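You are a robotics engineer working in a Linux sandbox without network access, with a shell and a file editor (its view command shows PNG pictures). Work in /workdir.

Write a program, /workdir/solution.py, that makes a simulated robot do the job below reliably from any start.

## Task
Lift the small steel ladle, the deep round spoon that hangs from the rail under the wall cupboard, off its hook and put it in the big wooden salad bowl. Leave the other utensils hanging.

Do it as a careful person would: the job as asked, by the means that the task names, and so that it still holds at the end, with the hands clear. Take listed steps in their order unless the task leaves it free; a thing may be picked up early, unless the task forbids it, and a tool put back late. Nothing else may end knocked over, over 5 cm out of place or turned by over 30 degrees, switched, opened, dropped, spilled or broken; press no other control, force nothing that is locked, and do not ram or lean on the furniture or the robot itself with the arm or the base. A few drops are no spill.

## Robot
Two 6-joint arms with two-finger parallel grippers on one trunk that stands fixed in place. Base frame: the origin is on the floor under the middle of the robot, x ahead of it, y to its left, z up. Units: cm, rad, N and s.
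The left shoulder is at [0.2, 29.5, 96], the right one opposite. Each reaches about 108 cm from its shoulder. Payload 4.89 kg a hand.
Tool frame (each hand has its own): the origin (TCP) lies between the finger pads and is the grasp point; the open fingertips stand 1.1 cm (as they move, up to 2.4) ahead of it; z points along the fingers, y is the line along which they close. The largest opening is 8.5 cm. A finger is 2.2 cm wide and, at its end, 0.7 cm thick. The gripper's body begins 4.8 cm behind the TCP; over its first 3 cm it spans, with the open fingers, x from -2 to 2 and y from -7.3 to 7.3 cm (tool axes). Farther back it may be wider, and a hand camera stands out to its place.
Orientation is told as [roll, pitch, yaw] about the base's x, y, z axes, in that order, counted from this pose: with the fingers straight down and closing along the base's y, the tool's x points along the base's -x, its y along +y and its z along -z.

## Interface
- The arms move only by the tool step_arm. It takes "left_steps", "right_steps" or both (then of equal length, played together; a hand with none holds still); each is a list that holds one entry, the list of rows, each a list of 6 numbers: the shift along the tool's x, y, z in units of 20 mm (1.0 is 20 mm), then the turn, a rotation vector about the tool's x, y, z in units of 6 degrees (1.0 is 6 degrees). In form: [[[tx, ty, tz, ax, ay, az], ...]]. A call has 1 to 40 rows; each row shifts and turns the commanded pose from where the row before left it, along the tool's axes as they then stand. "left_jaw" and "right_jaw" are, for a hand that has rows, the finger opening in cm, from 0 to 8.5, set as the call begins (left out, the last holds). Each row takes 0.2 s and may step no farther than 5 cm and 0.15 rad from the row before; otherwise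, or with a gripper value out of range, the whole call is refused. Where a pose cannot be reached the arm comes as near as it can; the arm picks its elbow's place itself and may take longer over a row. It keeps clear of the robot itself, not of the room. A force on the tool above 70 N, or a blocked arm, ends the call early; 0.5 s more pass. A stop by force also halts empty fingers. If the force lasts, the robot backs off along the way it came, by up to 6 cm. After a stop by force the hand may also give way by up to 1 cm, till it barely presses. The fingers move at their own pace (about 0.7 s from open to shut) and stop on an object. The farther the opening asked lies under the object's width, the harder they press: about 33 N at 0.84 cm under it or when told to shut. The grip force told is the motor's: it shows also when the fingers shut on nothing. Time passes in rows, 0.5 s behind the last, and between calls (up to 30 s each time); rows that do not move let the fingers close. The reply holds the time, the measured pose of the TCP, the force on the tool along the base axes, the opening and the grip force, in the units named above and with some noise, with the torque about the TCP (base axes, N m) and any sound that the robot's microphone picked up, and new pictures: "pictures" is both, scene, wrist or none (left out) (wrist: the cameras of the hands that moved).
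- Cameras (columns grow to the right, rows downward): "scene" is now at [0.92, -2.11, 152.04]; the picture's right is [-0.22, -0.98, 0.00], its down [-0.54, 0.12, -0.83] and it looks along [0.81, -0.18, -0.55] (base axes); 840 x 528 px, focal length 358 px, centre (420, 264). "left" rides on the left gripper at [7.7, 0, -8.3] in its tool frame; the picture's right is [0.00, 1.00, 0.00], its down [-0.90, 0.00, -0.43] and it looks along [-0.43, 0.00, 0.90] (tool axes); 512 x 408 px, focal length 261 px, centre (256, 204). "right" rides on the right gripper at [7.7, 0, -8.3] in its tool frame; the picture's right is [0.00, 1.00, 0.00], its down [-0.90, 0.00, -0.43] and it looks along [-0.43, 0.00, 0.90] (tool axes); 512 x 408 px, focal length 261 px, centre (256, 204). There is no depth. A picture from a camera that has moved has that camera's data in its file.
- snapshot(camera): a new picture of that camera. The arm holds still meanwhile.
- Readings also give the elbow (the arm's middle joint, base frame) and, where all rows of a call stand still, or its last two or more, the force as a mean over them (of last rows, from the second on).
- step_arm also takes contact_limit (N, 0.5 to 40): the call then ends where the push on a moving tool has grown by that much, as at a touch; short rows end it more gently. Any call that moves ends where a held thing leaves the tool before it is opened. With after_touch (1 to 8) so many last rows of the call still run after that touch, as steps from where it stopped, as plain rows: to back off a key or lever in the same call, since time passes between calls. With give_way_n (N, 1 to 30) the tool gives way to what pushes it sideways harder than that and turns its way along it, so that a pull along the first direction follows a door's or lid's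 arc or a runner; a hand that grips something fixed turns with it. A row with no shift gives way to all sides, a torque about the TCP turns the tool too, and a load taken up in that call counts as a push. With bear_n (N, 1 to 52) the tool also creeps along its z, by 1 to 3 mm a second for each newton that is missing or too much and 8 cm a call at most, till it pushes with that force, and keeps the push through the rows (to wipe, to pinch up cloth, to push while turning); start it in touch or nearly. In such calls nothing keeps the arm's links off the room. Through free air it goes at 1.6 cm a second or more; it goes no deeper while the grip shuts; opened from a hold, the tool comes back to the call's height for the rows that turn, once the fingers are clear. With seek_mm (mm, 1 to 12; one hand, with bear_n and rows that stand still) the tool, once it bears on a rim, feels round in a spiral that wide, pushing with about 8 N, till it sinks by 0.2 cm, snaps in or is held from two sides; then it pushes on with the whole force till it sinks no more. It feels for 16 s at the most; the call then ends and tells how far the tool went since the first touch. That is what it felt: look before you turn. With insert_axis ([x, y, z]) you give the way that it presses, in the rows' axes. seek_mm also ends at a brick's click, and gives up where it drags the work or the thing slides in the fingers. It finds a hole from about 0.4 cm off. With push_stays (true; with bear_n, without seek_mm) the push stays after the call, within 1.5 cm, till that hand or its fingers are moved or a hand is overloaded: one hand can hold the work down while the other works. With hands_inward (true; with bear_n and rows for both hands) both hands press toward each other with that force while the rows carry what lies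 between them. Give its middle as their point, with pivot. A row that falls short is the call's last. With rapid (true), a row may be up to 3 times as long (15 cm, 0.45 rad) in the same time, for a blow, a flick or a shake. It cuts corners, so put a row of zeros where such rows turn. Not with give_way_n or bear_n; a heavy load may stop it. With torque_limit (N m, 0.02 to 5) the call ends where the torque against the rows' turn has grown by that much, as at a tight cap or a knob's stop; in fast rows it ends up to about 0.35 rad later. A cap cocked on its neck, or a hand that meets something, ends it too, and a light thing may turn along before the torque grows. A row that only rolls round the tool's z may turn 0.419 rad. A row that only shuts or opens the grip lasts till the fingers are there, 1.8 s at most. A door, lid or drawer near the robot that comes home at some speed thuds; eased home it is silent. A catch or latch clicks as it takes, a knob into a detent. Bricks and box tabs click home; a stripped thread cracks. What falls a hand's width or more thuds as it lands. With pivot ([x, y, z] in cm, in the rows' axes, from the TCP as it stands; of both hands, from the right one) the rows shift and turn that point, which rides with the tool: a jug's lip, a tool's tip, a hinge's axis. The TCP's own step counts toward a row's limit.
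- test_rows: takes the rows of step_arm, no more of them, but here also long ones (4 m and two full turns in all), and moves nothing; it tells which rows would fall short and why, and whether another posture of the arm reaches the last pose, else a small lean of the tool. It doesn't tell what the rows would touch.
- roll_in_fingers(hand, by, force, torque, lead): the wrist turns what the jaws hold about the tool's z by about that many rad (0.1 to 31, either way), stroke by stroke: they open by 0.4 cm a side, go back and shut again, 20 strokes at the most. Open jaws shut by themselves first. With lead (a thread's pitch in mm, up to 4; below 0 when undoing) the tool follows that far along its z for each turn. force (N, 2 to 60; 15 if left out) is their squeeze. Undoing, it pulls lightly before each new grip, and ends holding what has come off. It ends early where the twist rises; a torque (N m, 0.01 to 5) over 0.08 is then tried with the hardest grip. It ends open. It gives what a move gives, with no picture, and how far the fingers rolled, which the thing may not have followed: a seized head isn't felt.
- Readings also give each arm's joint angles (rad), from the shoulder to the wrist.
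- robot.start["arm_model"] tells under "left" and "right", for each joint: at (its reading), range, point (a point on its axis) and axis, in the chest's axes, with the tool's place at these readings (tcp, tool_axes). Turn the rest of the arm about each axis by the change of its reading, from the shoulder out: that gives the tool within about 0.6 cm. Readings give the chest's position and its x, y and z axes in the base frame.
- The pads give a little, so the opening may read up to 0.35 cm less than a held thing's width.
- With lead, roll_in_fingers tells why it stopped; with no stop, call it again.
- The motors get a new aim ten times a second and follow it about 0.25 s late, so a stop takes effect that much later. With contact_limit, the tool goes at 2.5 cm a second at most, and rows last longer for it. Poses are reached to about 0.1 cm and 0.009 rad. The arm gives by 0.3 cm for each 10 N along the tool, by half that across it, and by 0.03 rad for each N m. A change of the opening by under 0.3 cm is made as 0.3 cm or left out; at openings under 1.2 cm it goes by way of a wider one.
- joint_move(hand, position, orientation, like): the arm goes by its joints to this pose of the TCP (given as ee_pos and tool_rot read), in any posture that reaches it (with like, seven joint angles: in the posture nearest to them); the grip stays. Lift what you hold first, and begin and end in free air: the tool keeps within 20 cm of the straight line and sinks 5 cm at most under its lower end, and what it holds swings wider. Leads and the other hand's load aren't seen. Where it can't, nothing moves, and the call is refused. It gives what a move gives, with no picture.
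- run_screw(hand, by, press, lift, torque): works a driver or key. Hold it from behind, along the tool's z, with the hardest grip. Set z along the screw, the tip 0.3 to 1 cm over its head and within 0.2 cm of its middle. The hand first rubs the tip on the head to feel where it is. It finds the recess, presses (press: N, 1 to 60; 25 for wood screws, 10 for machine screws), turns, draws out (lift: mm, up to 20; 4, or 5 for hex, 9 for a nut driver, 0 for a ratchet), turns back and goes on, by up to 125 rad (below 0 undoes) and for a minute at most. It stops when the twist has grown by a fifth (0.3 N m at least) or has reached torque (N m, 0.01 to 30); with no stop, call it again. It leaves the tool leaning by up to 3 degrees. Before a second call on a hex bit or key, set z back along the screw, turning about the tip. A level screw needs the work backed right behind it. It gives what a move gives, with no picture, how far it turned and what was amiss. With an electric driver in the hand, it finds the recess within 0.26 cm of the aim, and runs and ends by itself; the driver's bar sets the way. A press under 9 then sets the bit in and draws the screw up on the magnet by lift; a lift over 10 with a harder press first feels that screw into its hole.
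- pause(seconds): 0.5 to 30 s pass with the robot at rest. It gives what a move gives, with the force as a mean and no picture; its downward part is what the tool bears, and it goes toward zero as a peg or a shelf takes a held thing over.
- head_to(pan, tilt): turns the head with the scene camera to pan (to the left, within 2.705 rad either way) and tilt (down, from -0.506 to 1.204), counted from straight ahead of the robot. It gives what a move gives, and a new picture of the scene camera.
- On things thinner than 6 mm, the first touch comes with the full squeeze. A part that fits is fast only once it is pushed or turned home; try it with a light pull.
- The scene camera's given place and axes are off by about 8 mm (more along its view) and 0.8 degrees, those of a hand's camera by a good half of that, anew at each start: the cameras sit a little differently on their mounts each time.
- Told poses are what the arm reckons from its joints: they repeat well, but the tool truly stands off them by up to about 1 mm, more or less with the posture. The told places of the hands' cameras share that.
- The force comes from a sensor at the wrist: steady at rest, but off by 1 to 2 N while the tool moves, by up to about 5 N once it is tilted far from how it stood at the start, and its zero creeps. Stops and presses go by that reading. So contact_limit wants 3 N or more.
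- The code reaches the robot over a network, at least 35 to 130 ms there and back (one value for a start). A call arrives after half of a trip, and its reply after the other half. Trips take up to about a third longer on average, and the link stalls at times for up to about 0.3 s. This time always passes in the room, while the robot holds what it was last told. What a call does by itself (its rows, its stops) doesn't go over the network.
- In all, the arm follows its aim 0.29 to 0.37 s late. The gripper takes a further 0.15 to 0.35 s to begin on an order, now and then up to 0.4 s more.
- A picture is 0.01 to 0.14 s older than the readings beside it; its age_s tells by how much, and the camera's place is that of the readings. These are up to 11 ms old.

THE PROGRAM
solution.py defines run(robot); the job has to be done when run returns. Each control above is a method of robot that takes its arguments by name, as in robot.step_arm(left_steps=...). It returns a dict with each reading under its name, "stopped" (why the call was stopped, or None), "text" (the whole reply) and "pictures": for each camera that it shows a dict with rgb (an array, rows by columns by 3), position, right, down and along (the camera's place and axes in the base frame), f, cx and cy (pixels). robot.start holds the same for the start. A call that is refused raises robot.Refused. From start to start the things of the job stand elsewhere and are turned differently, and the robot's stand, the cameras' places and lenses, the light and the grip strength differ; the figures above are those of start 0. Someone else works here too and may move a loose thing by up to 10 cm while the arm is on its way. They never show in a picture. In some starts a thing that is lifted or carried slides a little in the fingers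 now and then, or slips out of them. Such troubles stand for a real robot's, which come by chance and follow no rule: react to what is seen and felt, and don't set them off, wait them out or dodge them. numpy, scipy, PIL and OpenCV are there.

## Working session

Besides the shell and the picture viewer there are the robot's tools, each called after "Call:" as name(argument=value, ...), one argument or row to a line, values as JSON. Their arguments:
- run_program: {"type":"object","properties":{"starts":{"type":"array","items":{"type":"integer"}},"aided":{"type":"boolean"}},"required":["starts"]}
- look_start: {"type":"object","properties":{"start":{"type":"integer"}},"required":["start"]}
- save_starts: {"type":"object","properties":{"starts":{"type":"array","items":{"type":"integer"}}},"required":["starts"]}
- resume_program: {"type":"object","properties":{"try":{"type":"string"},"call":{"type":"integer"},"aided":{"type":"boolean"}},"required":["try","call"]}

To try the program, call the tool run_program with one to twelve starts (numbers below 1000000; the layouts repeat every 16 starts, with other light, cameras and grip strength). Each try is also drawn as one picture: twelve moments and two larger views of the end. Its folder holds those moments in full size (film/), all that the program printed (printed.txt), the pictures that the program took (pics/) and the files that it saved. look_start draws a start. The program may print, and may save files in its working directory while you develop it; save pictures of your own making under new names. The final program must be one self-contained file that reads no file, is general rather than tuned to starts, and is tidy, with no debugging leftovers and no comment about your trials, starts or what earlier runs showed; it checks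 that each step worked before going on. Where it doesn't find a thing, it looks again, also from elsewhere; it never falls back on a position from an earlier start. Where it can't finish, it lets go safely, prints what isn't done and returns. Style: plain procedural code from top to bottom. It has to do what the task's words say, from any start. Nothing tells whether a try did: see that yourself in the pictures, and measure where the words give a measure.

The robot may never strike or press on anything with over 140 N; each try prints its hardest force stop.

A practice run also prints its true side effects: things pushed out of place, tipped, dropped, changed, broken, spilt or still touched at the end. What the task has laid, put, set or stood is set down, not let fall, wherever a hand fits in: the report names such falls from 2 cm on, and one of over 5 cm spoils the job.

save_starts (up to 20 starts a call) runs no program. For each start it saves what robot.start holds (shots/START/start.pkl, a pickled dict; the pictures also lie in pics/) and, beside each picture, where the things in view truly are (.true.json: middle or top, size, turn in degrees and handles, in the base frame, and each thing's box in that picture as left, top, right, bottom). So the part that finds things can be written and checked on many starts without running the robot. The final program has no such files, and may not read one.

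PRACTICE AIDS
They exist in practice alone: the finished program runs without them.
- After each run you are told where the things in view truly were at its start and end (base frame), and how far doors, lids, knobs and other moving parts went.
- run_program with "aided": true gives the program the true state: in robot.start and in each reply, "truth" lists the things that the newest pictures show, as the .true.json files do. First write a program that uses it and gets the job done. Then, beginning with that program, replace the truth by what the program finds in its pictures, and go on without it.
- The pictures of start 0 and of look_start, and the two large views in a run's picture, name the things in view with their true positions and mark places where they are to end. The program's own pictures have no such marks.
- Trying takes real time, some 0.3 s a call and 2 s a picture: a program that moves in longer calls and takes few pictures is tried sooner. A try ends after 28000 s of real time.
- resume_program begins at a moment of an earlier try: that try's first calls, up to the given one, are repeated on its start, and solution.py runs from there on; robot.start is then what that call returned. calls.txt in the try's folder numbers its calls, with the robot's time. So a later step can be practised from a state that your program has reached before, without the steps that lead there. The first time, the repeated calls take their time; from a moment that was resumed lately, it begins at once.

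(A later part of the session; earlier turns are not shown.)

Call:
run_program(
  starts=[48000,48017,48034,48051,48068,48085,48102,48119,48136,48153,48170,48187],
)

```text
start 48000: the program ran to its end; ended at 74 s after 42 calls; force stops 0; side effects: none; picture: runs/033_start48000/film.png
truly, at the start (base frame, cm): small ladle middle [97.5, -4.8, 122.6], turned -90.0 degrees; wooden salad bowl middle [54.6, 4.0, 91.5], turned -90.0 degrees
truly, at the end (base frame, cm): small ladle middle [57.4, 4.0, 91.7], turned -91.0 degrees; wooden salad bowl middle [54.6, 4.0, 91.5], turned -90.0 degrees
truly, parts that move: paper towel box door turns from 0 (shut) to 100 (open) degrees: 0 at the start, 0 to 0 on the way, 0 at the end; first screen leaf turns from 0 (shut) to 165 (open) degrees: 0 at the start, 0 to 0 on the way, 0 at the end; second screen leaf turns from 0 (shut) to 85 (open) degrees: 0 at the start, 0 to 0 on the way, 0 at the end; silicone tipped tongs arm turns from 0 (shut) to 12 (open) degrees: -0 at the start, -0 to -0 on the way, -0 at the end; third screen leaf turns from 0 (shut) to 165 (open) degrees: -0 at the start, -0 to -0 on the way, -0 at the end; ninth rack link turns from 0 (shut) to 85 (open) degrees: -0 at the start, -0 to -0 on the way, -0 at the end; eighth rack link turns from 0 (shut) to 85 (open) degrees: -0 at the start, -0 to -0 on the way, -0 at the end; seventh rack link turns from 0 (shut) to 85 (open) degrees: 0 at the start, 0 to 0 on the way, 0 at the end
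Done: the ladle lies in the bowl.

start 48017: the program ran to its end; ended at 66 s after 29 calls; force stops 0; side effects: none; picture: runs/033_start48017/film.png
truly, at the start (base frame, cm): small ladle middle [87.5, 0.2, 122.6], turned -90.0 degrees; wooden salad bowl middle [47.0, 9.0, 91.5], turned -90.0 degrees; paper towel box door middle [72.6, 11.9, 134.3], turned to 0.0 degrees (shut 0.0, open 100.0); paper towel middle [76.7, 11.5, 129.7], its own corners [[78.7, 19.0, 127.7], [78.4, 4.0, 127.7], [73.4, 4.0, 130.1], [73.4, 19.0, 130.1]], 74% lying open; first screen leaf middle [65.4, -9.0, 105.5], turned to 0.0 degrees (shut 0.0, open 165.0)
truly, at the end (base frame, cm): small ladle middle [49.6, 9.1, 91.6], turned -86.0 degrees; wooden salad bowl middle [47.0, 9.0, 91.5], turned -90.0 degrees
truly, parts that move: paper towel box door turns from 0 (shut) to 100 (open) degrees: 0 at the start, 0 to 0 on the way, 0 at the end; first screen leaf turns from 0 (shut) to 165 (open) degrees: 0 at the start, 0 to 0 on the way, 0 at the end; ninth rack link turns from 0 (shut) to 85 (open) degrees: -0 at the start, -0 to -0 on the way, -0 at the end; eighth rack link turns from 0 (shut) to 85 (open) degrees: -0 at the start, -0 to -0 on the way, -0 at the end; silicone tipped tongs arm turns from 0 (shut) to 12 (open) degrees: -0 at the start, -0 to -0 on the way, -0 at the end; seventh rack link turns from 0 (shut) to 85 (open) degrees: 0 at the start, 0 to 0 on the way, 0 at the end; sixth rack link turns from 0 (shut) to 85 (open) degrees: -0 at the start, -0 to -0 on the way, -0 at the end; second screen leaf turns from 0 (shut) to 85 (open) degrees: 0 at the start, 0 to 0 on the way, 0 at the end
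Done: the ladle lies in the bowl.

start 48034: the program ran to its end; ended at 72 s after 41 calls; force stops 0; side effects: none; picture: runs/033_start48034/film.png
truly, at the start (base frame, cm): small ladle middle [97.5, -4.8, 122.6], turned -90.0 degrees; wooden salad bowl middle [56.2, 12.9, 91.5], turned -87.0 degrees
truly, at the end (base frame, cm): small ladle middle [59.1, 13.0, 91.9], turned -90.0 degrees; wooden salad bowl middle [56.2, 12.9, 91.5], turned -87.0 degrees
truly, parts that move: paper towel box door turns from 0 (shut) to 100 (open) degrees: 0 at the start, 0 to 0 on the way, 0 at the end; first screen leaf turns from 0 (shut) to 165 (open) degrees: 0 at the start, 0 to 0 on the way, 0 at the end; second screen leaf turns from 0 (shut) to 85 (open) degrees: 0 at the start, 0 to 0 on the way, 0 at the end; silicone tipped tongs arm turns from 0 (shut) to 12 (open) degrees: -0 at the start, -0 to -0 on the way, -0 at the end; third screen leaf turns from 0 (shut) to 165 (open) degrees: -0 at the start, -0 to -0 on the way, -0 at the end; ninth rack link turns from 0 (shut) to 85 (open) degrees: -0 at the start, -0 to -0 on the way, -0 at the end; eighth rack link turns from 0 (shut) to 85 (open) degrees: -0 at the start, -0 to -0 on the way, -0 at the end; seventh rack link turns from 0 (shut) to 85 (open) degrees: 0 at the start, 0 to 0 on the way, 0 at the end
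Done: the ladle lies in the bowl.

start 48051: the program ran to its end; ended at 67 s after 29 calls; force stops 0; side effects: none; picture: runs/033_start48051/film.png
truly, at the start (base frame, cm): small ladle middle [92.5, 0.2, 122.6], turned -90.0 degrees; wooden salad bowl middle [51.2, 9.0, 91.5], turned -90.0 degrees; paper towel box door middle [77.6, 11.9, 134.3], turned to 0.0 degrees (shut 0.0, open 100.0)
truly, at the end (base frame, cm): small ladle middle [53.8, 9.1, 91.6], turned -90.0 degrees; wooden salad bowl middle [51.2, 9.0, 91.5], turned -90.0 degrees
truly, parts that move: paper towel box door turns from 0 (shut) to 100 (open) degrees: 0 at the start, 0 to 0 on the way, 0 at the end; first screen leaf turns from 0 (shut) to 165 (open) degrees: 0 at the start, 0 to 0 on the way, 0 at the end; ninth rack link turns from 0 (shut) to 85 (open) degrees: -0 at the start, -0 to -0 on the way, -0 at the end; eighth rack link turns from 0 (shut) to 85 (open) degrees: -0 at the start, -0 to -0 on the way, -0 at the end; seventh rack link turns from 0 (shut) to 85 (open) degrees: 0 at the start, 0 to 0 on the way, 0 at the end; second screen leaf turns from 0 (shut) to 85 (open) degrees: 0 at the start, 0 to 0 on the way, 0 at the end; silicone tipped tongs arm turns from 0 (shut) to 12 (open) degrees: -0 at the start, -0 to -0 on the way, -0 at the end; third screen leaf turns from 0 (shut) to 165 (open) degrees: -0 at the start, -0 to -0 on the way, -0 at the end
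Done: the ladle lies in the bowl.

start 48068: the program ran to its end; ended at 67 s after 29 calls; force stops 0; side effects: none; picture: runs/033_start48068/film.png
truly, at the start (base frame, cm): small ladle middle [92.5, -4.8, 122.6], turned -90.0 degrees; wooden salad bowl middle [51.0, 4.0, 91.5], turned -90.0 degrees; paper towel box door middle [77.6, 6.9, 134.3], turned to 0.0 degrees (shut 0.0, open 100.0); first screen leaf middle [70.4, -14.0, 105.5], turned to 0.0 degrees (shut 0.0, open 165.0)
truly, at the end (base frame, cm): small ladle middle [53.6, 3.9, 91.6], turned -89.0 degrees; wooden salad bowl middle [51.0, 4.0, 91.5], turned -90.0 degrees
truly, parts that move: paper towel box door turns from 0 (shut) to 100 (open) degrees: 0 at the start, 0 to 0 on the way, 0 at the end; first screen leaf turns from 0 (shut) to 165 (open) degrees: 0 at the start, 0 to 0 on the way, 0 at the end; ninth rack link turns from 0 (shut) to 85 (open) degrees: -0 at the start, -0 to -0 on the way, -0 at the end; eighth rack link turns from 0 (shut) to 85 (open) degrees: -0 at the start, -0 to -0 on the way, -0 at the end; seventh rack link turns from 0 (shut) to 85 (open) degrees: 0 at the start, 0 to 0 on the way, 0 at the end; sixth rack link turns from 0 (shut) to 85 (open) degrees: -0 at the start, -0 to -0 on the way, -0 at the end; fifth rack link turns from 0 (shut) to 85 (open) degrees: -0 at the start, -0 to -0 on the way, -0 at the end; silicone tipped tongs arm turns from 0 (shut) to 12 (open) degrees: -0 at the start, -0 to -0 on the way, -0 at the end
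Done: the ladle lies in the bowl.

start 48085: the program ran to its end; ended at 66 s after 29 calls; force stops 0; side effects: none; picture: runs/033_start48085/film.png
truly, at the start (base frame, cm): small ladle middle [92.5, 0.2, 122.6], turned -90.0 degrees; wooden salad bowl middle [51.3, 9.0, 91.5], turned -90.0 degrees; paper towel box door middle [77.6, 11.9, 134.3], turned to 0.0 degrees (shut 0.0, open 100.0); first screen leaf middle [70.4, -9.0, 105.5], turned to 0.0 degrees (shut 0.0, open 165.0)
truly, at the end (base frame, cm): small ladle middle [53.8, 9.0, 91.6], turned -90.0 degrees; wooden salad bowl middle [51.3, 9.0, 91.5], turned -90.0 degrees
truly, parts that move: paper towel box door turns from 0 (shut) to 100 (open) degrees: 0 at the start, 0 to 0 on the way, 0 at the end; first screen leaf turns from 0 (shut) to 165 (open) degrees: 0 at the start, 0 to 0 on the way, 0 at the end; ninth rack link turns from 0 (shut) to 85 (open) degrees: -0 at the start, -0 to -0 on the way, -0 at the end; eighth rack link turns from 0 (shut) to 85 (open) degrees: -0 at the start, -0 to -0 on the way, -0 at the end; seventh rack link turns from 0 (shut) to 85 (open) degrees: 0 at the start, 0 to 0 on the way, 0 at the end; second screen leaf turns from 0 (shut) to 85 (open) degrees: 0 at the start, 0 to 0 on the way, 0 at the end; silicone tipped tongs arm turns from 0 (shut) to 12 (open) degrees: -0 at the start, -0 to -0 on the way, -0 at the end; third screen leaf turns from 0 (shut) to 165 (open) degrees: -0 at the start, -0 to -0 on the way, -0 at the end
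Done: the ladle lies in the bowl.

start 48102: the program ran to its end; ended at 69 s after 29 calls; force stops 0; side effects: none; picture: runs/033_start48102/film.png
truly, at the start (base frame, cm): small ladle middle [87.5, 0.2, 122.6], turned -90.0 degrees; wooden salad bowl middle [46.2, 9.0, 91.5], turned -90.0 degrees; paper towel box door middle [72.6, 11.9, 134.3], turned to 0.0 degrees (shut 0.0, open 100.0); first screen leaf middle [65.4, -9.0, 105.5], turned to 0.0 degrees (shut 0.0, open 165.0); paper towel middle [76.7, 11.5, 129.7], its own corners [[78.7, 19.0, 127.7], [78.4, 4.0, 127.7], [73.4, 4.0, 130.1], [73.4, 19.0, 130.1]], 74% lying open
truly, at the end (base frame, cm): small ladle middle [49.1, 8.9, 91.8], turned -90.0 degrees; wooden salad bowl middle [46.2, 9.0, 91.5], turned -90.0 degrees
truly, parts that move: paper towel box door turns from 0 (shut) to 100 (open) degrees: 0 at the start, 0 to 0 on the way, 0 at the end; first screen leaf turns from 0 (shut) to 165 (open) degrees: 0 at the start, 0 to 0 on the way, 0 at the end; ninth rack link turns from 0 (shut) to 85 (open) degrees: -0 at the start, -0 to -0 on the way, -0 at the end; eighth rack link turns from 0 (shut) to 85 (open) degrees: -0 at the start, -0 to -0 on the way, -0 at the end; silicone tipped tongs arm turns from 0 (shut) to 12 (open) degrees: -0 at the start, -0 to -0 on the way, -0 at the end; seventh rack link turns from 0 (shut) to 85 (open) degrees: 0 at the start, 0 to 0 on the way, 0 at the end; sixth rack link turns from 0 (shut) to 85 (open) degrees: -0 at the start, -0 to -0 on the way, -0 at the end; fifth rack link turns from 0 (shut) to 85 (open) degrees: -0 at the start, -0 to -0 on the way, -0 at the end
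Done: the ladle lies in the bowl.

start 48119: the program ran to its end; ended at 66 s after 29 calls; force stops 0; side effects: none; picture: runs/033_start48119/film.png
truly, at the start (base frame, cm): small ladle middle [92.5, -4.8, 122.6], turned -90.0 degrees; wooden salad bowl middle [57.0, 8.1, 91.5], turned -90.0 degrees; paper towel box door middle [77.6, 6.9, 134.3], turned to 0.0 degrees (shut 0.0, open 100.0)
truly, at the end (base frame, cm): small ladle middle [59.7, 8.1, 91.6], turned -90.0 degrees; wooden salad bowl middle [57.0, 8.1, 91.5], turned -90.0 degrees
truly, parts that move: paper towel box door turns from 0 (shut) to 100 (open) degrees: 0 at the start, 0 to 0 on the way, 0 at the end; ninth rack link turns from 0 (shut) to 85 (open) degrees: -0 at the start, -0 to -0 on the way, -0 at the end; eighth rack link turns from 0 (shut) to 85 (open) degrees: -0 at the start, -0 to -0 on the way, -0 at the end; seventh rack link turns from 0 (shut) to 85 (open) degrees: 0 at the start, 0 to 0 on the way, 0 at the end; sixth rack link turns from 0 (shut) to 85 (open) degrees: -0 at the start, -0 to -0 on the way, -0 at the end; fifth rack link turns from 0 (shut) to 85 (open) degrees: -0 at the start, -0 to -0 on the way, -0 at the end; first screen leaf turns from 0 (shut) to 165 (open) degrees: 0 at the start, 0 to 0 on the way, 0 at the end; second screen leaf turns from 0 (shut) to 85 (open) degrees: 0 at the start, 0 to 0 on the way, 0 at the end
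Done: the ladle lies in the bowl.

start 48136: the program ran to its end; ended at 67 s after 29 calls; force stops 0; side effects: none; picture: runs/033_start48136/film.png
truly, at the start (base frame, cm): small ladle middle [92.5, 0.2, 122.6], turned -90.0 degrees; wooden salad bowl middle [51.3, 12.5, 91.5], turned -176.0 degrees; first screen leaf middle [70.4, -9.0, 105.5], turned to 0.0 degrees (shut 0.0, open 165.0); paper towel box door middle [77.6, 11.9, 134.3], turned to 0.0 degrees (shut 0.0, open 100.0)
truly, at the end (base frame, cm): small ladle middle [54.0, 12.6, 91.6], turned -89.0 degrees; wooden salad bowl middle [51.3, 12.5, 91.5], turned -176.0 degrees
truly, parts that move: first screen leaf turns from 0 (shut) to 165 (open) degrees: 0 at the start, 0 to 0 on the way, 0 at the end; paper towel box door turns from 0 (shut) to 100 (open) degrees: 0 at the start, 0 to 0 on the way, 0 at the end; ninth rack link turns from 0 (shut) to 85 (open) degrees: -0 at the start, -0 to -0 on the way, -0 at the end; eighth rack link turns from 0 (shut) to 85 (open) degrees: -0 at the start, -0 to -0 on the way, -0 at the end; seventh rack link turns from 0 (shut) to 85 (open) degrees: 0 at the start, 0 to 0 on the way, 0 at the end; second screen leaf turns from 0 (shut) to 85 (open) degrees: 0 at the start, 0 to 0 on the way, 0 at the end; silicone tipped tongs arm turns from 0 (shut) to 12 (open) degrees: -0 at the start, -0 to -0 on the way, -0 at the end; third screen leaf turns from 0 (shut) to 165 (open) degrees: -0 at the start, -0 to -0 on the way, -0 at the end
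Done: the ladle lies in the bowl.

start 48153: the program ran to its end; ended at 68 s after 29 calls; force stops 0; side effects: none; picture: runs/033_start48153/film.png
truly, at the start (base frame, cm): small ladle middle [92.5, -4.8, 122.6], turned -90.0 degrees; wooden salad bowl middle [52.1, 7.0, 91.5], turned 101.0 degrees; paper towel box door middle [77.6, 6.9, 134.3], turned to 0.0 degrees (shut 0.0, open 100.0); first screen leaf middle [70.4, -14.0, 105.5], turned to 0.0 degrees (shut 0.0, open 165.0)
truly, at the end (base frame, cm): small ladle middle [54.4, 7.1, 91.4], turned -89.0 degrees; wooden salad bowl middle [52.1, 7.0, 91.5], turned 101.0 degrees
truly, parts that move: paper towel box door turns from 0 (shut) to 100 (open) degrees: 0 at the start, 0 to 0 on the way, 0 at the end; first screen leaf turns from 0 (shut) to 165 (open) degrees: 0 at the start, 0 to 0 on the way, 0 at the end; ninth rack link turns from 0 (shut) to 85 (open) degrees: -0 at the start, -0 to -0 on the way, -0 at the end; eighth rack link turns from 0 (shut) to 85 (open) degrees: -0 at the start, -0 to -0 on the way, -0 at the end; seventh rack link turns from 0 (shut) to 85 (open) degrees: 0 at the start, 0 to 0 on the way, 0 at the end; sixth rack link turns from 0 (shut) to 85 (open) degrees: -0 at the start, -0 to -0 on the way, -0 at the end; silicone tipped tongs arm turns from 0 (shut) to 12 (open) degrees: -0 at the start, -0 to -0 on the way, -0 at the end; second screen leaf turns from 0 (shut) to 85 (open) degrees: 0 at the start, 0 to 0 on the way, 0 at the end
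Done: the ladle lies in the bowl.

start 48170: the program ran to its end; ended at 68 s after 29 calls; force stops 0; side effects: none; picture: runs/033_start48170/film.png
truly, at the start (base frame, cm): small ladle middle [92.5, 5.2, 122.6], turned -90.0 degrees; wooden salad bowl middle [51.6, 14.0, 91.5], turned -90.0 degrees; first screen leaf middle [70.4, -4.0, 105.5], turned to 0.0 degrees (shut 0.0, open 165.0); paper towel box door middle [77.6, 16.9, 134.3], turned to 0.0 degrees (shut 0.0, open 100.0)
truly, at the end (base frame, cm): small ladle middle [54.2, 14.2, 91.6], turned -89.0 degrees; wooden salad bowl middle [51.6, 14.0, 91.5], turned -90.0 degrees
truly, parts that move: first screen leaf turns from 0 (shut) to 165 (open) degrees: 0 at the start, 0 to 0 on the way, 0 at the end; paper towel box door turns from 0 (shut) to 100 (open) degrees: 0 at the start, 0 to 0 on the way, 0 at the end; ninth rack link turns from 0 (shut) to 85 (open) degrees: -0 at the start, -0 to -0 on the way, -0 at the end; silicone tipped tongs arm turns from 0 (shut) to 12 (open) degrees: -0 at the start, -0 to -0 on the way, -0 at the end; second screen leaf turns from 0 (shut) to 85 (open) degrees: 0 at the start, 0 to 0 on the way, 0 at the end; third screen leaf turns from 0 (shut) to 165 (open) degrees: -0 at the start, -0 to -0 on the way, -0 at the end; eighth rack link turns from 0 (shut) to 85 (open) degrees: -0 at the start, -0 to -0 on the way, -0 at the end; seventh rack link turns from 0 (shut) to 85 (open) degrees: 0 at the start, 0 to 0 on the way, 0 at the end
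Done: the ladle lies in the bowl.

start 48187: the program ran to its end; ended at 68 s after 29 calls; force stops 0; side effects: none; picture: runs/033_start48187/film.png
truly, at the start (base frame, cm): small ladle middle [92.5, 0.2, 122.6], turned -90.0 degrees; wooden salad bowl middle [50.7, 9.7, 91.5], turned -81.0 degrees; paper towel box door middle [77.6, 11.9, 134.3], turned to 0.0 degrees (shut 0.0, open 100.0); first screen leaf middle [70.4, -9.0, 105.5], turned to 0.0 degrees (shut 0.0, open 165.0)
truly, at the end (base frame, cm): small ladle middle [53.2, 9.3, 91.6], turned -90.0 degrees; wooden salad bowl middle [50.7, 9.7, 91.5], turned -81.0 degrees
truly, parts that move: paper towel box door turns from 0 (shut) to 100 (open) degrees: 0 at the start, 0 to 0 on the way, 0 at the end; first screen leaf turns from 0 (shut) to 165 (open) degrees: 0 at the start, 0 to 0 on the way, 0 at the end; ninth rack link turns from 0 (shut) to 85 (open) degrees: -0 at the start, -0 to -0 on the way, -0 at the end; eighth rack link turns from 0 (shut) to 85 (open) degrees: -0 at the start, -0 to -0 on the way, -0 at the end; seventh rack link turns from 0 (shut) to 85 (open) degrees: 0 at the start, 0 to 0 on the way, 0 at the end; second screen leaf turns from 0 (shut) to 85 (open) degrees: 0 at the start, 0 to 0 on the way, 0 at the end; silicone tipped tongs arm turns from 0 (shut) to 12 (open) degrees: -0 at the start, -0 to -0 on the way, -0 at the end; third screen leaf turns from 0 (shut) to 165 (open) degrees: -0 at the start, -0 to -0 on the way, -0 at the end
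Done: the ladle lies in the bowl.
```

```bash
cd /workdir && md5sum solution.py dev/final_v4.py && wc -l solution.py && ls runs | tail -20 && cat solution.py
```

```text
f97b3053eff16418ac49358cd83abf03  solution.py
f97b3053eff16418ac49358cd83abf03  dev/final_v4.py
491 solution.py
030_start160
030_start162
030_start167
030_start176
030_start178
030_start194
031_start135
032_start135
033_start48000
033_start48017
033_start48034
033_start48051
033_start48068
033_start48085
033_start48102
033_start48119
033_start48136
033_start48153
033_start48170
033_start48187
"""Take the small steel ladle off its hook and lay it in the wooden salad bowl (left arm)."""
import cv2
import numpy as np
from scipy.spatial.transform import Rotation

FINGERS_DOWN = np.diag([-1.0, 1.0, -1.0])
LEFT_PARK, RIGHT_PARK, OVER_COUNTER = [34, 38, 128], [28, -42, 135], [48, 22, 124]
HEAD_VIEWS = [(0.05, 0.52), (-0.25, 0.4), (0.35, 0.7)]           # pan, tilt
RAIL_VIEWS = [([52, 14, 122], -90), ([50, 24, 120], -80)]        # place and pitch of the hand
COUNTER_VIEWS = [([45, 12, 126], 0), ([45, 28, 126], 0)]

# Ladle frame: origin in the middle of the cup's rim, axes as the base's while it hangs.
CUP_RADIUS, CUP_TILT = 3.28, 43
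HANDLE = np.array([[2.4, 0.27, 2.4], [2.0, 0.35, 4.75], [1.55, 0.44, 7.25],
                   [1.2, 0.54, 10.75], [1.0, 0.55, 14.25]])   # x, half width, z
RING_MIDDLE = np.array([0.9, 0.0, 15.35])
GRIP_POINT = np.array([2.0, 0.0, 4.75])
GRIP_DEPTH = 1.15       # the handle lies this far ahead of the TCP
BOWL_RADIUS = 13.9
BOWL_WALL = [(BOWL_RADIUS, 0), (12.6, -4)]   # outer radius and height, counted from the rim
REST_PITCH = 66         # from hanging to lying with the ring on the bowl's wall
REST_OFFSET = np.array([-3.1, 0.0, -7.75])   # the cup from the middle of the bowl's rim


def turn(axes, degrees):
    return Rotation.from_euler(axes, degrees, degrees=True).as_matrix()


def circle(radius, n):
    """Points of a circle and, as every outline here, points a little farther along it."""
    a = np.linspace(0, 2 * np.pi, n, endpoint=False)
    return radius * np.array([np.c_[np.cos(a + e), np.sin(a + e), 0 * a] for e in (0, 0.003)])


def polyline(corners, n):
    corners = np.array(corners, float)
    s = np.r_[0, np.cumsum(np.linalg.norm(np.diff(corners, axis=0), axis=1))]
    at = (np.arange(n) + 0.5) / n * s[-1]
    return np.array([np.transpose([np.interp(at + e, s, c) for c in corners.T]) for e in (0, 0.01)])


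def placed(shape, places, turns):
    return np.einsum("kij,enj->ekni", turns, shape, optimize=True) + places[None, :, None]


CUP_PLANE = turn("y", -CUP_TILT)
RIM = circle(CUP_RADIUS, 40) @ CUP_PLANE.T
LADLE_EDGES = np.concatenate([RIM, polyline(HANDLE, 16), polyline(HANDLE * [1, -1, 1], 16),
                              circle(1, 12)[..., [2, 0, 1]] * [0, 0.6, 1] + RING_MIDDLE], 1)
SPINE = polyline(HANDLE[:4] * [1, 0, 1], 10)[0, 1:]
LADLE_IN_OUT = np.array([np.r_[circle(2.7, 20)[0] @ CUP_PLANE.T, SPINE, SPINE],
                         np.r_[circle(3.9, 20)[0] @ CUP_PLANE.T, SPINE + [0, 1, 0], SPINE - [0, 1, 0]]])


# ---------------------------------------------------------------- pictures

def project(pic, points):
    d = points - pic["position"]
    depth = np.maximum(d @ pic["along"], 0.5)
    return np.stack([pic["cx"] + pic["f"] * (d @ pic["right"]) / depth,
                     pic["cy"] + pic["f"] * (d @ pic["down"]) / depth], -1)


def sample(image, uv):
    """Values of an image at a (guesses, points, 2) array of pixels; zero outside of it."""
    return cv2.remap(image, (uv - 0.5).astype(np.float32), None, cv2.INTER_LINEAR)


def log_image(pic, blur):
    return cv2.GaussianBlur(np.log(pic["rgb"].astype(np.float32) + 20), (0, 0), blur)


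def slopes(pic, blur):
    image = log_image(pic, blur)
    return [cv2.Sobel(image, -1, a, 1 - a) * (blur / 3) for a in (1, 0)]


def slope_at(pic, grads, outline):
    """The picture's slope across and along an outline, for each colour."""
    uv = project(pic, outline[0])
    t = project(pic, outline[1]) - uv
    t = (t / (np.linalg.norm(t, axis=-1, keepdims=True) + 1e-9)).astype(np.float32)
    gx, gy = (sample(g, uv) for g in grads)
    return gx * t[..., 1:] - gy * t[..., :1], gx * t[..., :1] + gy * t[..., 1:]


def edge_match(pic, grads, outline, soft=0.4):
    across, along = (np.linalg.norm(s, axis=-1) for s in slope_at(pic, grads, outline))
    return (across - along) / (across + along + soft)


def climb(score, x, spread, rounds=12, n=200):
    """Maximum of a score near x, by drawing ever closer guesses round the best so far."""
    rng = np.random.default_rng(0)
    x, cov = np.array(x, float), np.diag(np.square(spread))
    for _ in range(rounds):
        guesses = np.vstack([x, rng.multivariate_normal(x, cov, n)])
        values = score(guesses)
        best = guesses[np.argsort(-values)[:n // 10]]
        x, cov = best[0], 0.3 * cov + 0.7 * (best - best[0]).T @ (best - best[0]) / len(best)
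    return x, values.max()


def grid(middle, reach, step):
    axes = [np.arange(m - r, m + r + 1e-6, s) for m, r, s in zip(middle, reach, step)]
    return np.stack(np.meshgrid(*axes), -1).reshape(-1, len(axes))


def peaks(score, guesses, where, apart, n):
    """The n best guesses that lie apart from each other."""
    values = np.concatenate([score(g) for g in np.array_split(guesses, len(guesses) // 4000 + 1)])
    found = []
    for _ in range(n):
        i = values.argmax()
        found.append(guesses[i])
        values[np.linalg.norm(where - where[i], axis=-1) < apart] = -np.inf
    return found


def camera_shift(pics):
    """How far the hand's camera sits off its told place, from the open finger pads (tool axes)."""
    parts = []
    for side in (-1, 1):
        y = side * 4.25
        parts += [polyline([[-0.95, y, -2.1], [-0.95, y, 0.7]][::side], 12),
                  polyline([[-0.6, y, 1.1], [0.6, y, 1.1]][::side], 10),
                  polyline([[0.95, y + side * 0.12, 1.1], [0.95, y + side * 0.6, 1.1]][::side], 8)]
    pads = np.concatenate(parts, 1)
    shift = np.zeros(3)
    for blur, spread in ((3, 0.4), (1, 0.1)):
        grads = [slopes(pic, blur) for pic in pics]

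        def score(shifts):
            total = 0
            for pic, g in zip(pics, grads):
                outline = (pads[:, None] - shifts[None, :, None]) @ pic["tool"][1].T + pic["tool"][0]
                across, along = (s.mean(-1) for s in slope_at(pic, g, outline))
                total += ((across - abs(along)) / (abs(across) + abs(along) + 0.3)).mean(-1)
            return total / len(pics)
        shift, quality = climb(score, shift, [spread] * 3, n=400)
    return shift if quality > 0.25 else np.zeros(3)


def shifted(pic, shift):
    return dict(pic, position=pic["position"] + pic["tool"][1] @ shift)


def ladle_edge_match(pic, grads, places, turns):
    match = edge_match(pic, grads, placed(LADLE_EDGES, places, turns))
    rim, left, right, ring = (np.maximum(m.mean(-1), 0.01) for m in np.split(match, [40, 56, 72], -1))
    return rim ** 0.45 * (left * right) ** 0.25 * (ring + 0.1) ** 0.05


def ladle_tint_match(pic, tint, places, turns):
    inside, outside = (sample(tint, project(pic, q)) for q in placed(LADLE_IN_OUT, places, turns))
    match = np.clip((outside - inside) / 0.15, -1, 1)
    cup, left, right = (np.maximum(m.mean(-1), 0.01) for m in np.split(match, [20, 29], -1))
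    return cup ** 0.5 * (left * right) ** 0.25


def find_hanging_ladle(pic, middle=(92, 0, 118), reach=(20, 45, 15), twist=0):
    """Place and axes of a steel cup under an upright handle, before the green tiles, or None.

    It is sought within reach of middle; twist is about how many degrees it may hang turned.
    """
    tint = log_image(pic, 0.7) @ np.float32([-1, 1, 0])
    grads, upright = slopes(pic, 0.8), np.eye(3)[None]

    def score(x):
        places, turns = x[:, :3], turn("z", x[:, 3:].clip(-35, 35))
        match = ladle_tint_match(pic, tint, places, turns) * ladle_edge_match(pic, grads, places, turns)
        return match * (1 - abs(x[:, 3]) / 200)
    guesses = grid(middle, reach, [4, 0.4, 0.6])
    found = []
    for guess in peaks(lambda g: ladle_tint_match(pic, tint, g, upright), guesses, project(pic, guesses), 16, 3):
        ways = np.eye(4)
        ways[:3, :3] = (guess - pic["position"]) / 25, 0.3 * pic["right"], 0.3 * pic["down"]
        step, quality = climb(lambda s: score([*guess, 0] + s @ ways), np.zeros(4), [1, 1, 1, twist], 15, 300)
        found.append((quality, [*guess, 0] + step @ ways))
    quality, x = max(found, key=lambda f: f[0])
    return (x[:3], turn("z", x[3])) if quality > 0.16 else None


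def refine_ladle(pics, place, axes, shift_spread, turn_spread):
    """Fit the ladle's outline to the pictures; gives its place, its axes and the fit's quality."""
    x = np.zeros(6)
    for blur, share in ((3, 1), (1.5, 0.4), (0.8, 0.15)):
        grads = [slopes(pic, blur) for pic in pics]

        def score(x):
            turns = Rotation.from_rotvec(x[:, 3:], degrees=True).as_matrix() @ axes
            return np.mean([ladle_edge_match(pic, g, place + x[:, :3], turns) for pic, g in zip(pics, grads)], 0)
        x, quality = climb(score, x, share * np.r_[shift_spread, turn_spread], rounds=15)
    return place + x[:3], Rotation.from_rotvec(x[3:], degrees=True).as_matrix() @ axes, quality


def held_ladle(pic, place, axes):
    """Refit the ladle's pose in the tool's frame by its rim; it can slide, swing and twist between the pads."""
    origin, tool = pic["tool"]
    pinched, handle = np.array([0, 0, GRIP_DEPTH]), axes @ (SPINE[1] - SPINE[0])
    handle /= np.linalg.norm(handle)

    def poses(x):
        swing = turn("y", x[:, 4:]) @ Rotation.from_rotvec(x[:, 3:4] * handle, degrees=True).as_matrix()
        return pinched + swing @ (place - pinched) + x[:, :3], swing @ axes

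    def score(x):
        places, turns = poses(x)
        return edge_match(pic, grads, placed(RIM, places @ tool.T + origin, tool @ turns)).mean(-1)
    grads = slopes(pic, 3)
    guesses = grid([0] * 5, [2.4, 0, 1.2, 18, 36], [0.2, 1, 0.2, 6, 3])
    fits = []
    for x in [np.zeros(5)] + peaks(score, guesses, guesses * [1, 1, 1, 0.1, 0.1], 0.8, 4):
        for blur, share in ((3, 1), (1.2, 0.3)):
            grads = slopes(pic, blur)
            x, quality = climb(score, x, share * np.array([0.2, 0.1, 0.2, 2, 2]))
        fits.append((quality - 0.02 * np.linalg.norm(x * [1, 3, 1, 0.1, 0.1]), x))
    quality, x = max(fits, key=lambda f: f[0])
    return [v[0] for v in poses(x[None])] if quality > 0.28 else [place, axes]


def woodiness(pic):
    """About 1 where the picture has the bowl's yellow-brown, 0 elsewhere."""
    r, g, b = np.moveaxis(log_image(pic, 1.0), -1, 0)
    return np.clip((g - b - 0.12) / 0.15, 0, 1) * np.clip((r - g) / 0.08, 0, 1)


def find_bowl(pic, middle=(55, 5, 97), reach=(30, 40, 6), step=2, least=0.5):
    """Middle of the bowl's rim, or None."""
    wood = woodiness(pic)
    ring = circle(1, 90)[0]

    def outline(places, wider):
        rings = np.array([project(pic, places[:, None] + ring * (r + wider) + [0, 0, z]) for r, z in BOWL_WALL])
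        outermost = np.linalg.norm(rings - project(pic, places)[:, None], axis=-1).argmax(0)
        return np.choose(outermost[..., None], rings)

    def score(places, band):
        return (sample(wood, outline(places, -band)) * sample(1 - 1.5 * wood, outline(places, band))).mean(-1)
    guesses = grid(middle, reach, [step] * 3)
    place = peaks(lambda g: score(g, step), guesses, guesses, 1, 1)[0]
    for band in (0.6, 0.2):
        place, _ = climb(lambda g: score(g, band), place, [band] * 3)
    quality = score(place[None], 0.8)[0]
    return place if quality > least else None


def bowl_is_filled(pic):
    """Whether something that isn't wood shows inside the bowl; None where the bowl isn't seen."""
    bowl = find_bowl(pic)
    if bowl is None:
        return None
    inside = grid([0, 0, 0], [BOWL_RADIUS, BOWL_RADIUS, 0], [0.25] * 3)
    inside = inside[np.linalg.norm(inside, axis=1) < BOWL_RADIUS - 1.1]
    share = sample(np.float32(woodiness(pic) < 0.3), project(pic, bowl + inside[None])).mean()
    return share > 0.015


# ---------------------------------------------------------------- moves

def need(condition, trouble):
    if not condition:
        raise RuntimeError(trouble)


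def aim(pitch, yaw=0):
    """Tool axes: pitch 0 is fingers down, -90 is fingers ahead with the camera below."""
    return turn("yz", [pitch, yaw]) @ FINGERS_DOWN


def tool_pose(now, hand="left"):
    axes = Rotation.from_euler("xyz", now[hand + "_tool_rot"]).as_matrix() @ FINGERS_DOWN
    return np.array(now[hand + "_ee_pos"]), axes


def rows_between(start, end, stride):
    shift = (end[0] - start[0]) @ start[1]
    swing = Rotation.from_matrix(start[1].T @ end[1]).as_rotvec()
    n = int(max(np.linalg.norm(shift) / stride, np.linalg.norm(swing) / 0.12)) + 1
    return [np.r_[Rotation.from_rotvec(-swing * i / n).apply(shift) / n / 2, np.degrees(swing) / n / 6].tolist()
            for i in range(n)]


def move(robot, now, place, axes, stride=3.0, hand="left", **options):
    """Go straight to a pose and keep the readings in now; tells whether the hand got there."""
    rows = rows_between(tool_pose(now, hand), (np.array(place), axes), stride)
    for i in range(0, len(rows), 40):
        now.update(robot.step_arm(**{hand + "_steps": [rows[i:i + 40]]}, **options))
        if now["stopped"]:
            return False
    return np.linalg.norm(tool_pose(now, hand)[0] - place) < 0.8


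def travel(robot, now, place, axes, stride=3.0, **options):
    """A move through free air, which has to arrive."""
    need(move(robot, now, place, axes, stride, **options), f"the arm didn't get to {np.round(place)}")


def set_jaw(robot, now, opening):
    now.update(robot.step_arm(left_steps=[[[0] * 6] * 3], left_jaw=opening))


def holding(now):
    return 0.25 < now["left_width"] < 1.5


def look(robot, now):
    """A picture of the left hand's camera, with the hand at rest."""
    now.update(robot.step_arm(left_steps=[[[0] * 6]], pictures="wrist"))
    return shifted(dict(now["pictures"]["left"], tool=tool_pose(now)), now["camera_shift"])


def withdraw(robot, now):
    """Take the hand out from under the cupboard, or up out of the bowl, and park it."""
    (x, y, z), tool = tool_pose(now)
    if tool[0, 2] > 0.9:
        travel(robot, now, [min(x, 62), y, min(z, 121)], tool, 2)
        travel(robot, now, OVER_COUNTER, aim(-40))
    elif z < 112:
        travel(robot, now, [x, y, 113], tool, 2)
    travel(robot, now, LEFT_PARK, FINGERS_DOWN, left_jaw=8.5)


def survey(robot, now, find, hand_views=()):
    """Look for a thing with the head in several directions, then with the hand from other places."""
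    for pan, tilt in HEAD_VIEWS:
        found = find(robot.head_to(pan=pan, tilt=tilt)["pictures"]["scene"])
        if found is not None:
            return found
    for place, pitch in hand_views:
        travel(robot, now, place, aim(pitch))
        found = find(look(robot, now))
        withdraw(robot, now)
        if found is not None:
            return found
    return None


# ---------------------------------------------------------------- the job

def measure_ladle(robot, now, rough):
    """Close in on the hanging ladle with open fingers; gives the pictures and its pose, or None."""
    travel(robot, now, OVER_COUNTER, aim(-40))
    for offset in ([-28, 3, -1], [-32, 7, -4], [-25, 5, 0]):
        travel(robot, now, rough + GRIP_POINT + offset, aim(-90))
        pics = [look(robot, now)]
        found = find_hanging_ladle(pics[0], rough, [12, 7, 7], twist=10)
        if found is not None:
            break
    else:
        return None
    travel(robot, now, found[0] + GRIP_POINT + [-15, 1, 0], aim(-90))
    pics.append(look(robot, now))
    shift = camera_shift(pics)
    now["camera_shift"] = now["camera_shift"] + shift
    pics = [shifted(pic, shift) for pic in pics]
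    found = find_hanging_ladle(pics[1], found[0], [4, 3, 3], twist=10)
    if found is None:
        return None
    place, axes, quality = refine_ladle(pics, *found, [0.8, 0.2, 0.3], [1, 1, 3])
    return (pics, place, axes) if quality > 0.2 else None


def squarest_grip(robot, now, point, axes):
    """Tool axes as square to the handle as room and reach allow, and the degrees that they are askew."""
    square = 5 * round(np.clip(np.degrees(np.arctan2(axes[1, 0], axes[0, 0])), -20, 0) / 5)
    for skew in range(0, -11, -1):
        tool = aim(-90, square + skew)
        rows = rows_between(tool_pose(now), (point - GRIP_DEPTH * tool[:, 2] + [0.5, 0, 0.55], tool), 4)
        if "every row is in reach" in robot.test_rows(left_steps=[rows]):
            break
    return tool, skew


def pinch(robot, now):
    """Shut the fingers; tells whether they are as far apart as the handle is wide."""
    set_jaw(robot, now, 0)
    return 0.6 < now["left_width"] < 1.1


def grip_ladle(robot, now, pics, place, axes):
    """Pinch the handle by its edges; gives the ladle's pose in the tool's frame, or None."""
    tool, skew = squarest_grip(robot, now, place + axes @ GRIP_POINT, axes)
    set_jaw(robot, now, 4)
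    travel(robot, now, place + axes @ GRIP_POINT - 7 * tool[:, 2], tool, 2)
    place, axes, quality = refine_ladle(pics + [look(robot, now)], place, axes, [0.3, 0.1, 0.1], [1, 1, 2])
    grip = place + axes @ GRIP_POINT - GRIP_DEPTH * tool[:, 2]
    if quality < 0.2 or not move(robot, now, grip, tool, 0.5, contact_limit=6):
        return None
    if skew < -3 and pinch(robot, now):
        # Pinched askew, the thin handle can roll over: turn it on its hook to face the hand.
        twist = turn("z", skew)
        move(robot, now, grip, twist @ tool, contact_limit=6)
        set_jaw(robot, now, 1.6)
        move(robot, now, grip, tool, contact_limit=6)
        place, axes = grip + twist @ (place - grip), twist @ axes
    if pinch(robot, now):
        return tool.T @ (place - grip), tool.T @ axes
    set_jaw(robot, now, 4)
    return None


def unhook(robot, now):
    """Lead the ring over the hook's prong, then back and down; if it catches, hang it back."""
    grip, tool = tool_pose(now)
    way = grip + np.array([[0, 0, 0], [0, 0, 0.55], [-2.1, 0, 2.3], [-5, 0, 2.3], [-9, -0.5, -3]])
    for i in range(1, len(way)):
        if not move(robot, now, way[i], tool, 0.3, contact_limit=8):
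            break
    else:
        move(robot, now, grip + [-24, 0, -4], tool, 2)
        return True
    if holding(now):
        for place in way[i - 1::-1]:
            move(robot, now, place, tool, 0.3, contact_limit=8)
    set_jaw(robot, now, 4)
    return False


def resting_pose(bowl, held):
    """The tool's pose at which the held ladle lies in the bowl."""
    tool = turn("y", REST_PITCH) @ held[1].T
    return bowl + REST_OFFSET - tool @ held[0], tool


def lay_in_bowl(robot, now, held, bowl):
    """Lower the ladle till it touches the bowl's floor; bowl and grip are measured anew for each go."""
    for _ in range(6):
        rest, tool = resting_pose(bowl, held)
        arrived = holding(now) and move(robot, now, rest + [0, 0, 21], tool, 2)
        if not holding(now):
            return
        need(arrived, "the way to the bowl is blocked")
        pic = look(robot, now)
        held = held_ladle(pic, *held)
        rough = survey(robot, now, find_bowl)
        expected, bowl = bowl, bowl if rough is None else rough
        seen = find_bowl(pic, bowl, [5, 5, 3], 1, 0.12)
        bowl = bowl if seen is None else seen
        if (rough is None and seen is None) or np.linalg.norm(bowl - expected) > 4:
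            continue
        rest, tool = resting_pose(bowl, held)
        if move(robot, now, rest + [0, 0, 12], tool, 2):
            move(robot, now, rest - [0, 0, 2.5], tool, 0.4, contact_limit=3)
        place = tool_pose(now)[0]
        if holding(now) and now["stopped"] and place[2] - rest[2] < 1.5:
            return
        move(robot, now, [*place[:2], rest[2] + 14], tool, 2)
    need(not holding(now), "the ladle couldn't be lowered onto the bowl's floor")


def give_up(robot, now):
    """Set the ladle down, if it is held, and clear the hand."""
    if holding(now):
        (x, y, z), tool = tool_pose(now)[0], aim(REST_PITCH - 90)
        if move(robot, now, [min(x, 58), y, max(z, 112)], tool, 0.5, contact_limit=8):
            move(robot, now, [min(x, 58), y, 85], tool, 0.4, contact_limit=3)
        set_jaw(robot, now, 3)
    withdraw(robot, now)


def do_job(robot, now):
    travel(robot, now, RIGHT_PARK, FINGERS_DOWN, hand="right")
    withdraw(robot, now)
    for _ in range(4):
        bowl = survey(robot, now, find_bowl, COUNTER_VIEWS)
        need(bowl is not None, "the bowl isn't to be seen")
        rough = survey(robot, now, find_hanging_ladle, RAIL_VIEWS)
        need(rough is not None, "the ladle is neither on its hook nor in the bowl")
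        measured = measure_ladle(robot, now, rough[0])
        held = measured and grip_ladle(robot, now, *measured)
        if held and unhook(robot, now):
            lay_in_bowl(robot, now, held, bowl)
            set_jaw(robot, now, 3)
        withdraw(robot, now)
        if survey(robot, now, bowl_is_filled, COUNTER_VIEWS):
            return
    raise RuntimeError("the ladle couldn't be taken off its hook")


def run(robot):
    now = dict(robot.start, camera_shift=np.zeros(3))
    try:
        do_job(robot, now)
        print("Done: the ladle lies in the bowl.")
    except (RuntimeError, robot.Refused) as trouble:
        print(f"Not done: the ladle isn't laid in the bowl ({trouble}).")
        try:
            give_up(robot, now)
        except (RuntimeError, robot.Refused) as trouble:
            print(f"Not done: the hand isn't parked ({trouble}).")
```

Call:
run_program(
  starts=[48204,48221,48238,48255],
)

```text
start 48204: the program ran to its end; ended at 64 s after 29 calls; force stops 0; side effects: none; picture: runs/034_start48204/film.png
truly, at the start (base frame, cm): small ladle middle [92.5, 0.2, 122.6], turned -90.0 degrees; wooden salad bowl middle [51.0, 11.7, 91.5], turned 95.0 degrees; paper towel box door middle [77.6, 11.9, 134.3], turned to 0.0 degrees (shut 0.0, open 100.0)
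truly, at the end (base frame, cm): small ladle middle [53.6, 11.7, 91.6], turned -90.0 degrees; wooden salad bowl middle [51.0, 11.7, 91.5], turned 95.0 degrees
truly, parts that move: paper towel box door turns from 0 (shut) to 100 (open) degrees: 0 at the start, 0 to 0 on the way, 0 at the end; first screen leaf turns from 0 (shut) to 165 (open) degrees: 0 at the start, 0 to 0 on the way, 0 at the end; ninth rack link turns from 0 (shut) to 85 (open) degrees: -0 at the start, -0 to -0 on the way, -0 at the end; eighth rack link turns from 0 (shut) to 85 (open) degrees: -0 at the start, -0 to -0 on the way, -0 at the end; seventh rack link turns from 0 (shut) to 85 (open) degrees: 0 at the start, 0 to 0 on the way, 0 at the end; second screen leaf turns from 0 (shut) to 85 (open) degrees: 0 at the start, 0 to 0 on the way, 0 at the end; silicone tipped tongs arm turns from 0 (shut) to 12 (open) degrees: -0 at the start, -0 to -0 on the way, -0 at the end; third screen leaf turns from 0 (shut) to 165 (open) degrees: -0 at the start, -0 to -0 on the way, -0 at the end
Done: the ladle lies in the bowl.

start 48221: the program ran to its end; ended at 69 s after 29 calls; force stops 0; side effects: none; picture: runs/034_start48221/film.png
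truly, at the start (base frame, cm): small ladle middle [87.5, -4.8, 122.6], turned -90.0 degrees; wooden salad bowl middle [45.0, 2.8, 91.5], turned -177.0 degrees; paper towel box door middle [72.6, 6.9, 134.3], turned to 0.0 degrees (shut 0.0, open 100.0); first screen leaf middle [65.4, -14.0, 105.5], turned to 0.0 degrees (shut 0.0, open 165.0); paper towel middle [76.7, 6.5, 129.7], its own corners [[78.7, 14.0, 127.7], [78.4, -1.0, 127.7], [73.4, -1.0, 130.1], [73.4, 14.0, 130.1]], 74% lying open
truly, at the end (base frame, cm): small ladle middle [47.5, 2.8, 91.5], turned -91.0 degrees; wooden salad bowl middle [45.0, 2.8, 91.5], turned -177.0 degrees
truly, parts that move: paper towel box door turns from 0 (shut) to 100 (open) degrees: 0 at the start, 0 to 0 on the way, 0 at the end; first screen leaf turns from 0 (shut) to 165 (open) degrees: 0 at the start, 0 to 0 on the way, 0 at the end; ninth rack link turns from 0 (shut) to 85 (open) degrees: -0 at the start, -0 to -0 on the way, -0 at the end; eighth rack link turns from 0 (shut) to 85 (open) degrees: -0 at the start, -0 to -0 on the way, -0 at the end; seventh rack link turns from 0 (shut) to 85 (open) degrees: 0 at the start, 0 to 0 on the way, 0 at the end; sixth rack link turns from 0 (shut) to 85 (open) degrees: -0 at the start, -0 to -0 on the way, -0 at the end; fifth rack link turns from 0 (shut) to 85 (open) degrees: -0 at the start, -0 to -0 on the way, -0 at the end; silicone tipped tongs arm turns from 0 (shut) to 12 (open) degrees: -0 at the start, -0 to -0 on the way, -0 at the end
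Done: the ladle lies in the bowl.

start 48238: the program ran to its end; ended at 66 s after 29 calls; force stops 0; side effects: none; picture: runs/034_start48238/film.png
truly, at the start (base frame, cm): small ladle middle [87.5, 0.2, 122.6], turned -90.0 degrees; wooden salad bowl middle [44.7, 9.0, 91.5], turned -90.0 degrees; paper towel box door middle [72.6, 11.9, 134.3], turned to 0.0 degrees (shut 0.0, open 100.0); paper towel middle [76.7, 11.5, 129.7], its own corners [[78.7, 19.0, 127.7], [78.4, 4.0, 127.7], [73.4, 4.0, 130.1], [73.4, 19.0, 130.1]], 74% lying open; first screen leaf middle [65.4, -9.0, 105.5], turned to 0.0 degrees (shut 0.0, open 165.0)
truly, at the end (base frame, cm): small ladle middle [47.7, 9.1, 91.9], turned -91.0 degrees; wooden salad bowl middle [44.7, 9.0, 91.5], turned -90.0 degrees
truly, parts that move: paper towel box door turns from 0 (shut) to 100 (open) degrees: 0 at the start, 0 to 0 on the way, 0 at the end; first screen leaf turns from 0 (shut) to 165 (open) degrees: 0 at the start, 0 to 0 on the way, 0 at the end; ninth rack link turns from 0 (shut) to 85 (open) degrees: -0 at the start, -0 to -0 on the way, -0 at the end; eighth rack link turns from 0 (shut) to 85 (open) degrees: -0 at the start, -0 to -0 on the way, -0 at the end; silicone tipped tongs arm turns from 0 (shut) to 12 (open) degrees: -0 at the start, -0 to -0 on the way, -0 at the end; seventh rack link turns from 0 (shut) to 85 (open) degrees: 0 at the start, 0 to 0 on the way, 0 at the end; sixth rack link turns from 0 (shut) to 85 (open) degrees: -0 at the start, -0 to -0 on the way, -0 at the end; fifth rack link turns from 0 (shut) to 85 (open) degrees: -0 at the start, -0 to -0 on the way, -0 at the end
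Done: the ladle lies in the bowl.

start 48255: the program ran to its end; ended at 67 s after 29 calls; force stops 0; side effects: none; picture: runs/034_start48255/film.png
truly, at the start (base frame, cm): small ladle middle [87.5, 0.2, 122.6], turned -90.0 degrees; wooden salad bowl middle [47.0, 6.6, 91.5], turned -6.0 degrees; paper towel box door middle [72.6, 11.9, 134.3], turned to 0.0 degrees (shut 0.0, open 100.0); first screen leaf middle [65.4, -9.0, 105.5], turned to 0.0 degrees (shut 0.0, open 165.0); paper towel middle [76.7, 11.5, 129.7], its own corners [[78.7, 19.0, 127.7], [78.4, 4.0, 127.7], [73.4, 4.0, 130.1], [73.4, 19.0, 130.1]], 74% lying open
truly, at the end (base frame, cm): small ladle middle [49.5, 6.8, 91.6], turned -88.0 degrees; wooden salad bowl middle [47.0, 6.6, 91.5], turned -6.0 degrees
truly, parts that move: paper towel box door turns from 0 (shut) to 100 (open) degrees: 0 at the start, 0 to 0 on the way, 0 at the end; first screen leaf turns from 0 (shut) to 165 (open) degrees: 0 at the start, 0 to 0 on the way, 0 at the end; ninth rack link turns from 0 (shut) to 85 (open) degrees: -0 at the start, -0 to -0 on the way, -0 at the end; eighth rack link turns from 0 (shut) to 85 (open) degrees: -0 at the start, -0 to -0 on the way, -0 at the end; silicone tipped tongs arm turns from 0 (shut) to 12 (open) degrees: -0 at the start, -0 to -0 on the way, -0 at the end; seventh rack link turns from 0 (shut) to 85 (open) degrees: 0 at the start, 0 to 0 on the way, 0 at the end; sixth rack link turns from 0 (shut) to 85 (open) degrees: -0 at the start, -0 to -0 on the way, -0 at the end; second screen leaf turns from 0 (shut) to 85 (open) degrees: 0 at the start, 0 to 0 on the way, 0 at the end
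Done: the ladle lies in the bowl.
```

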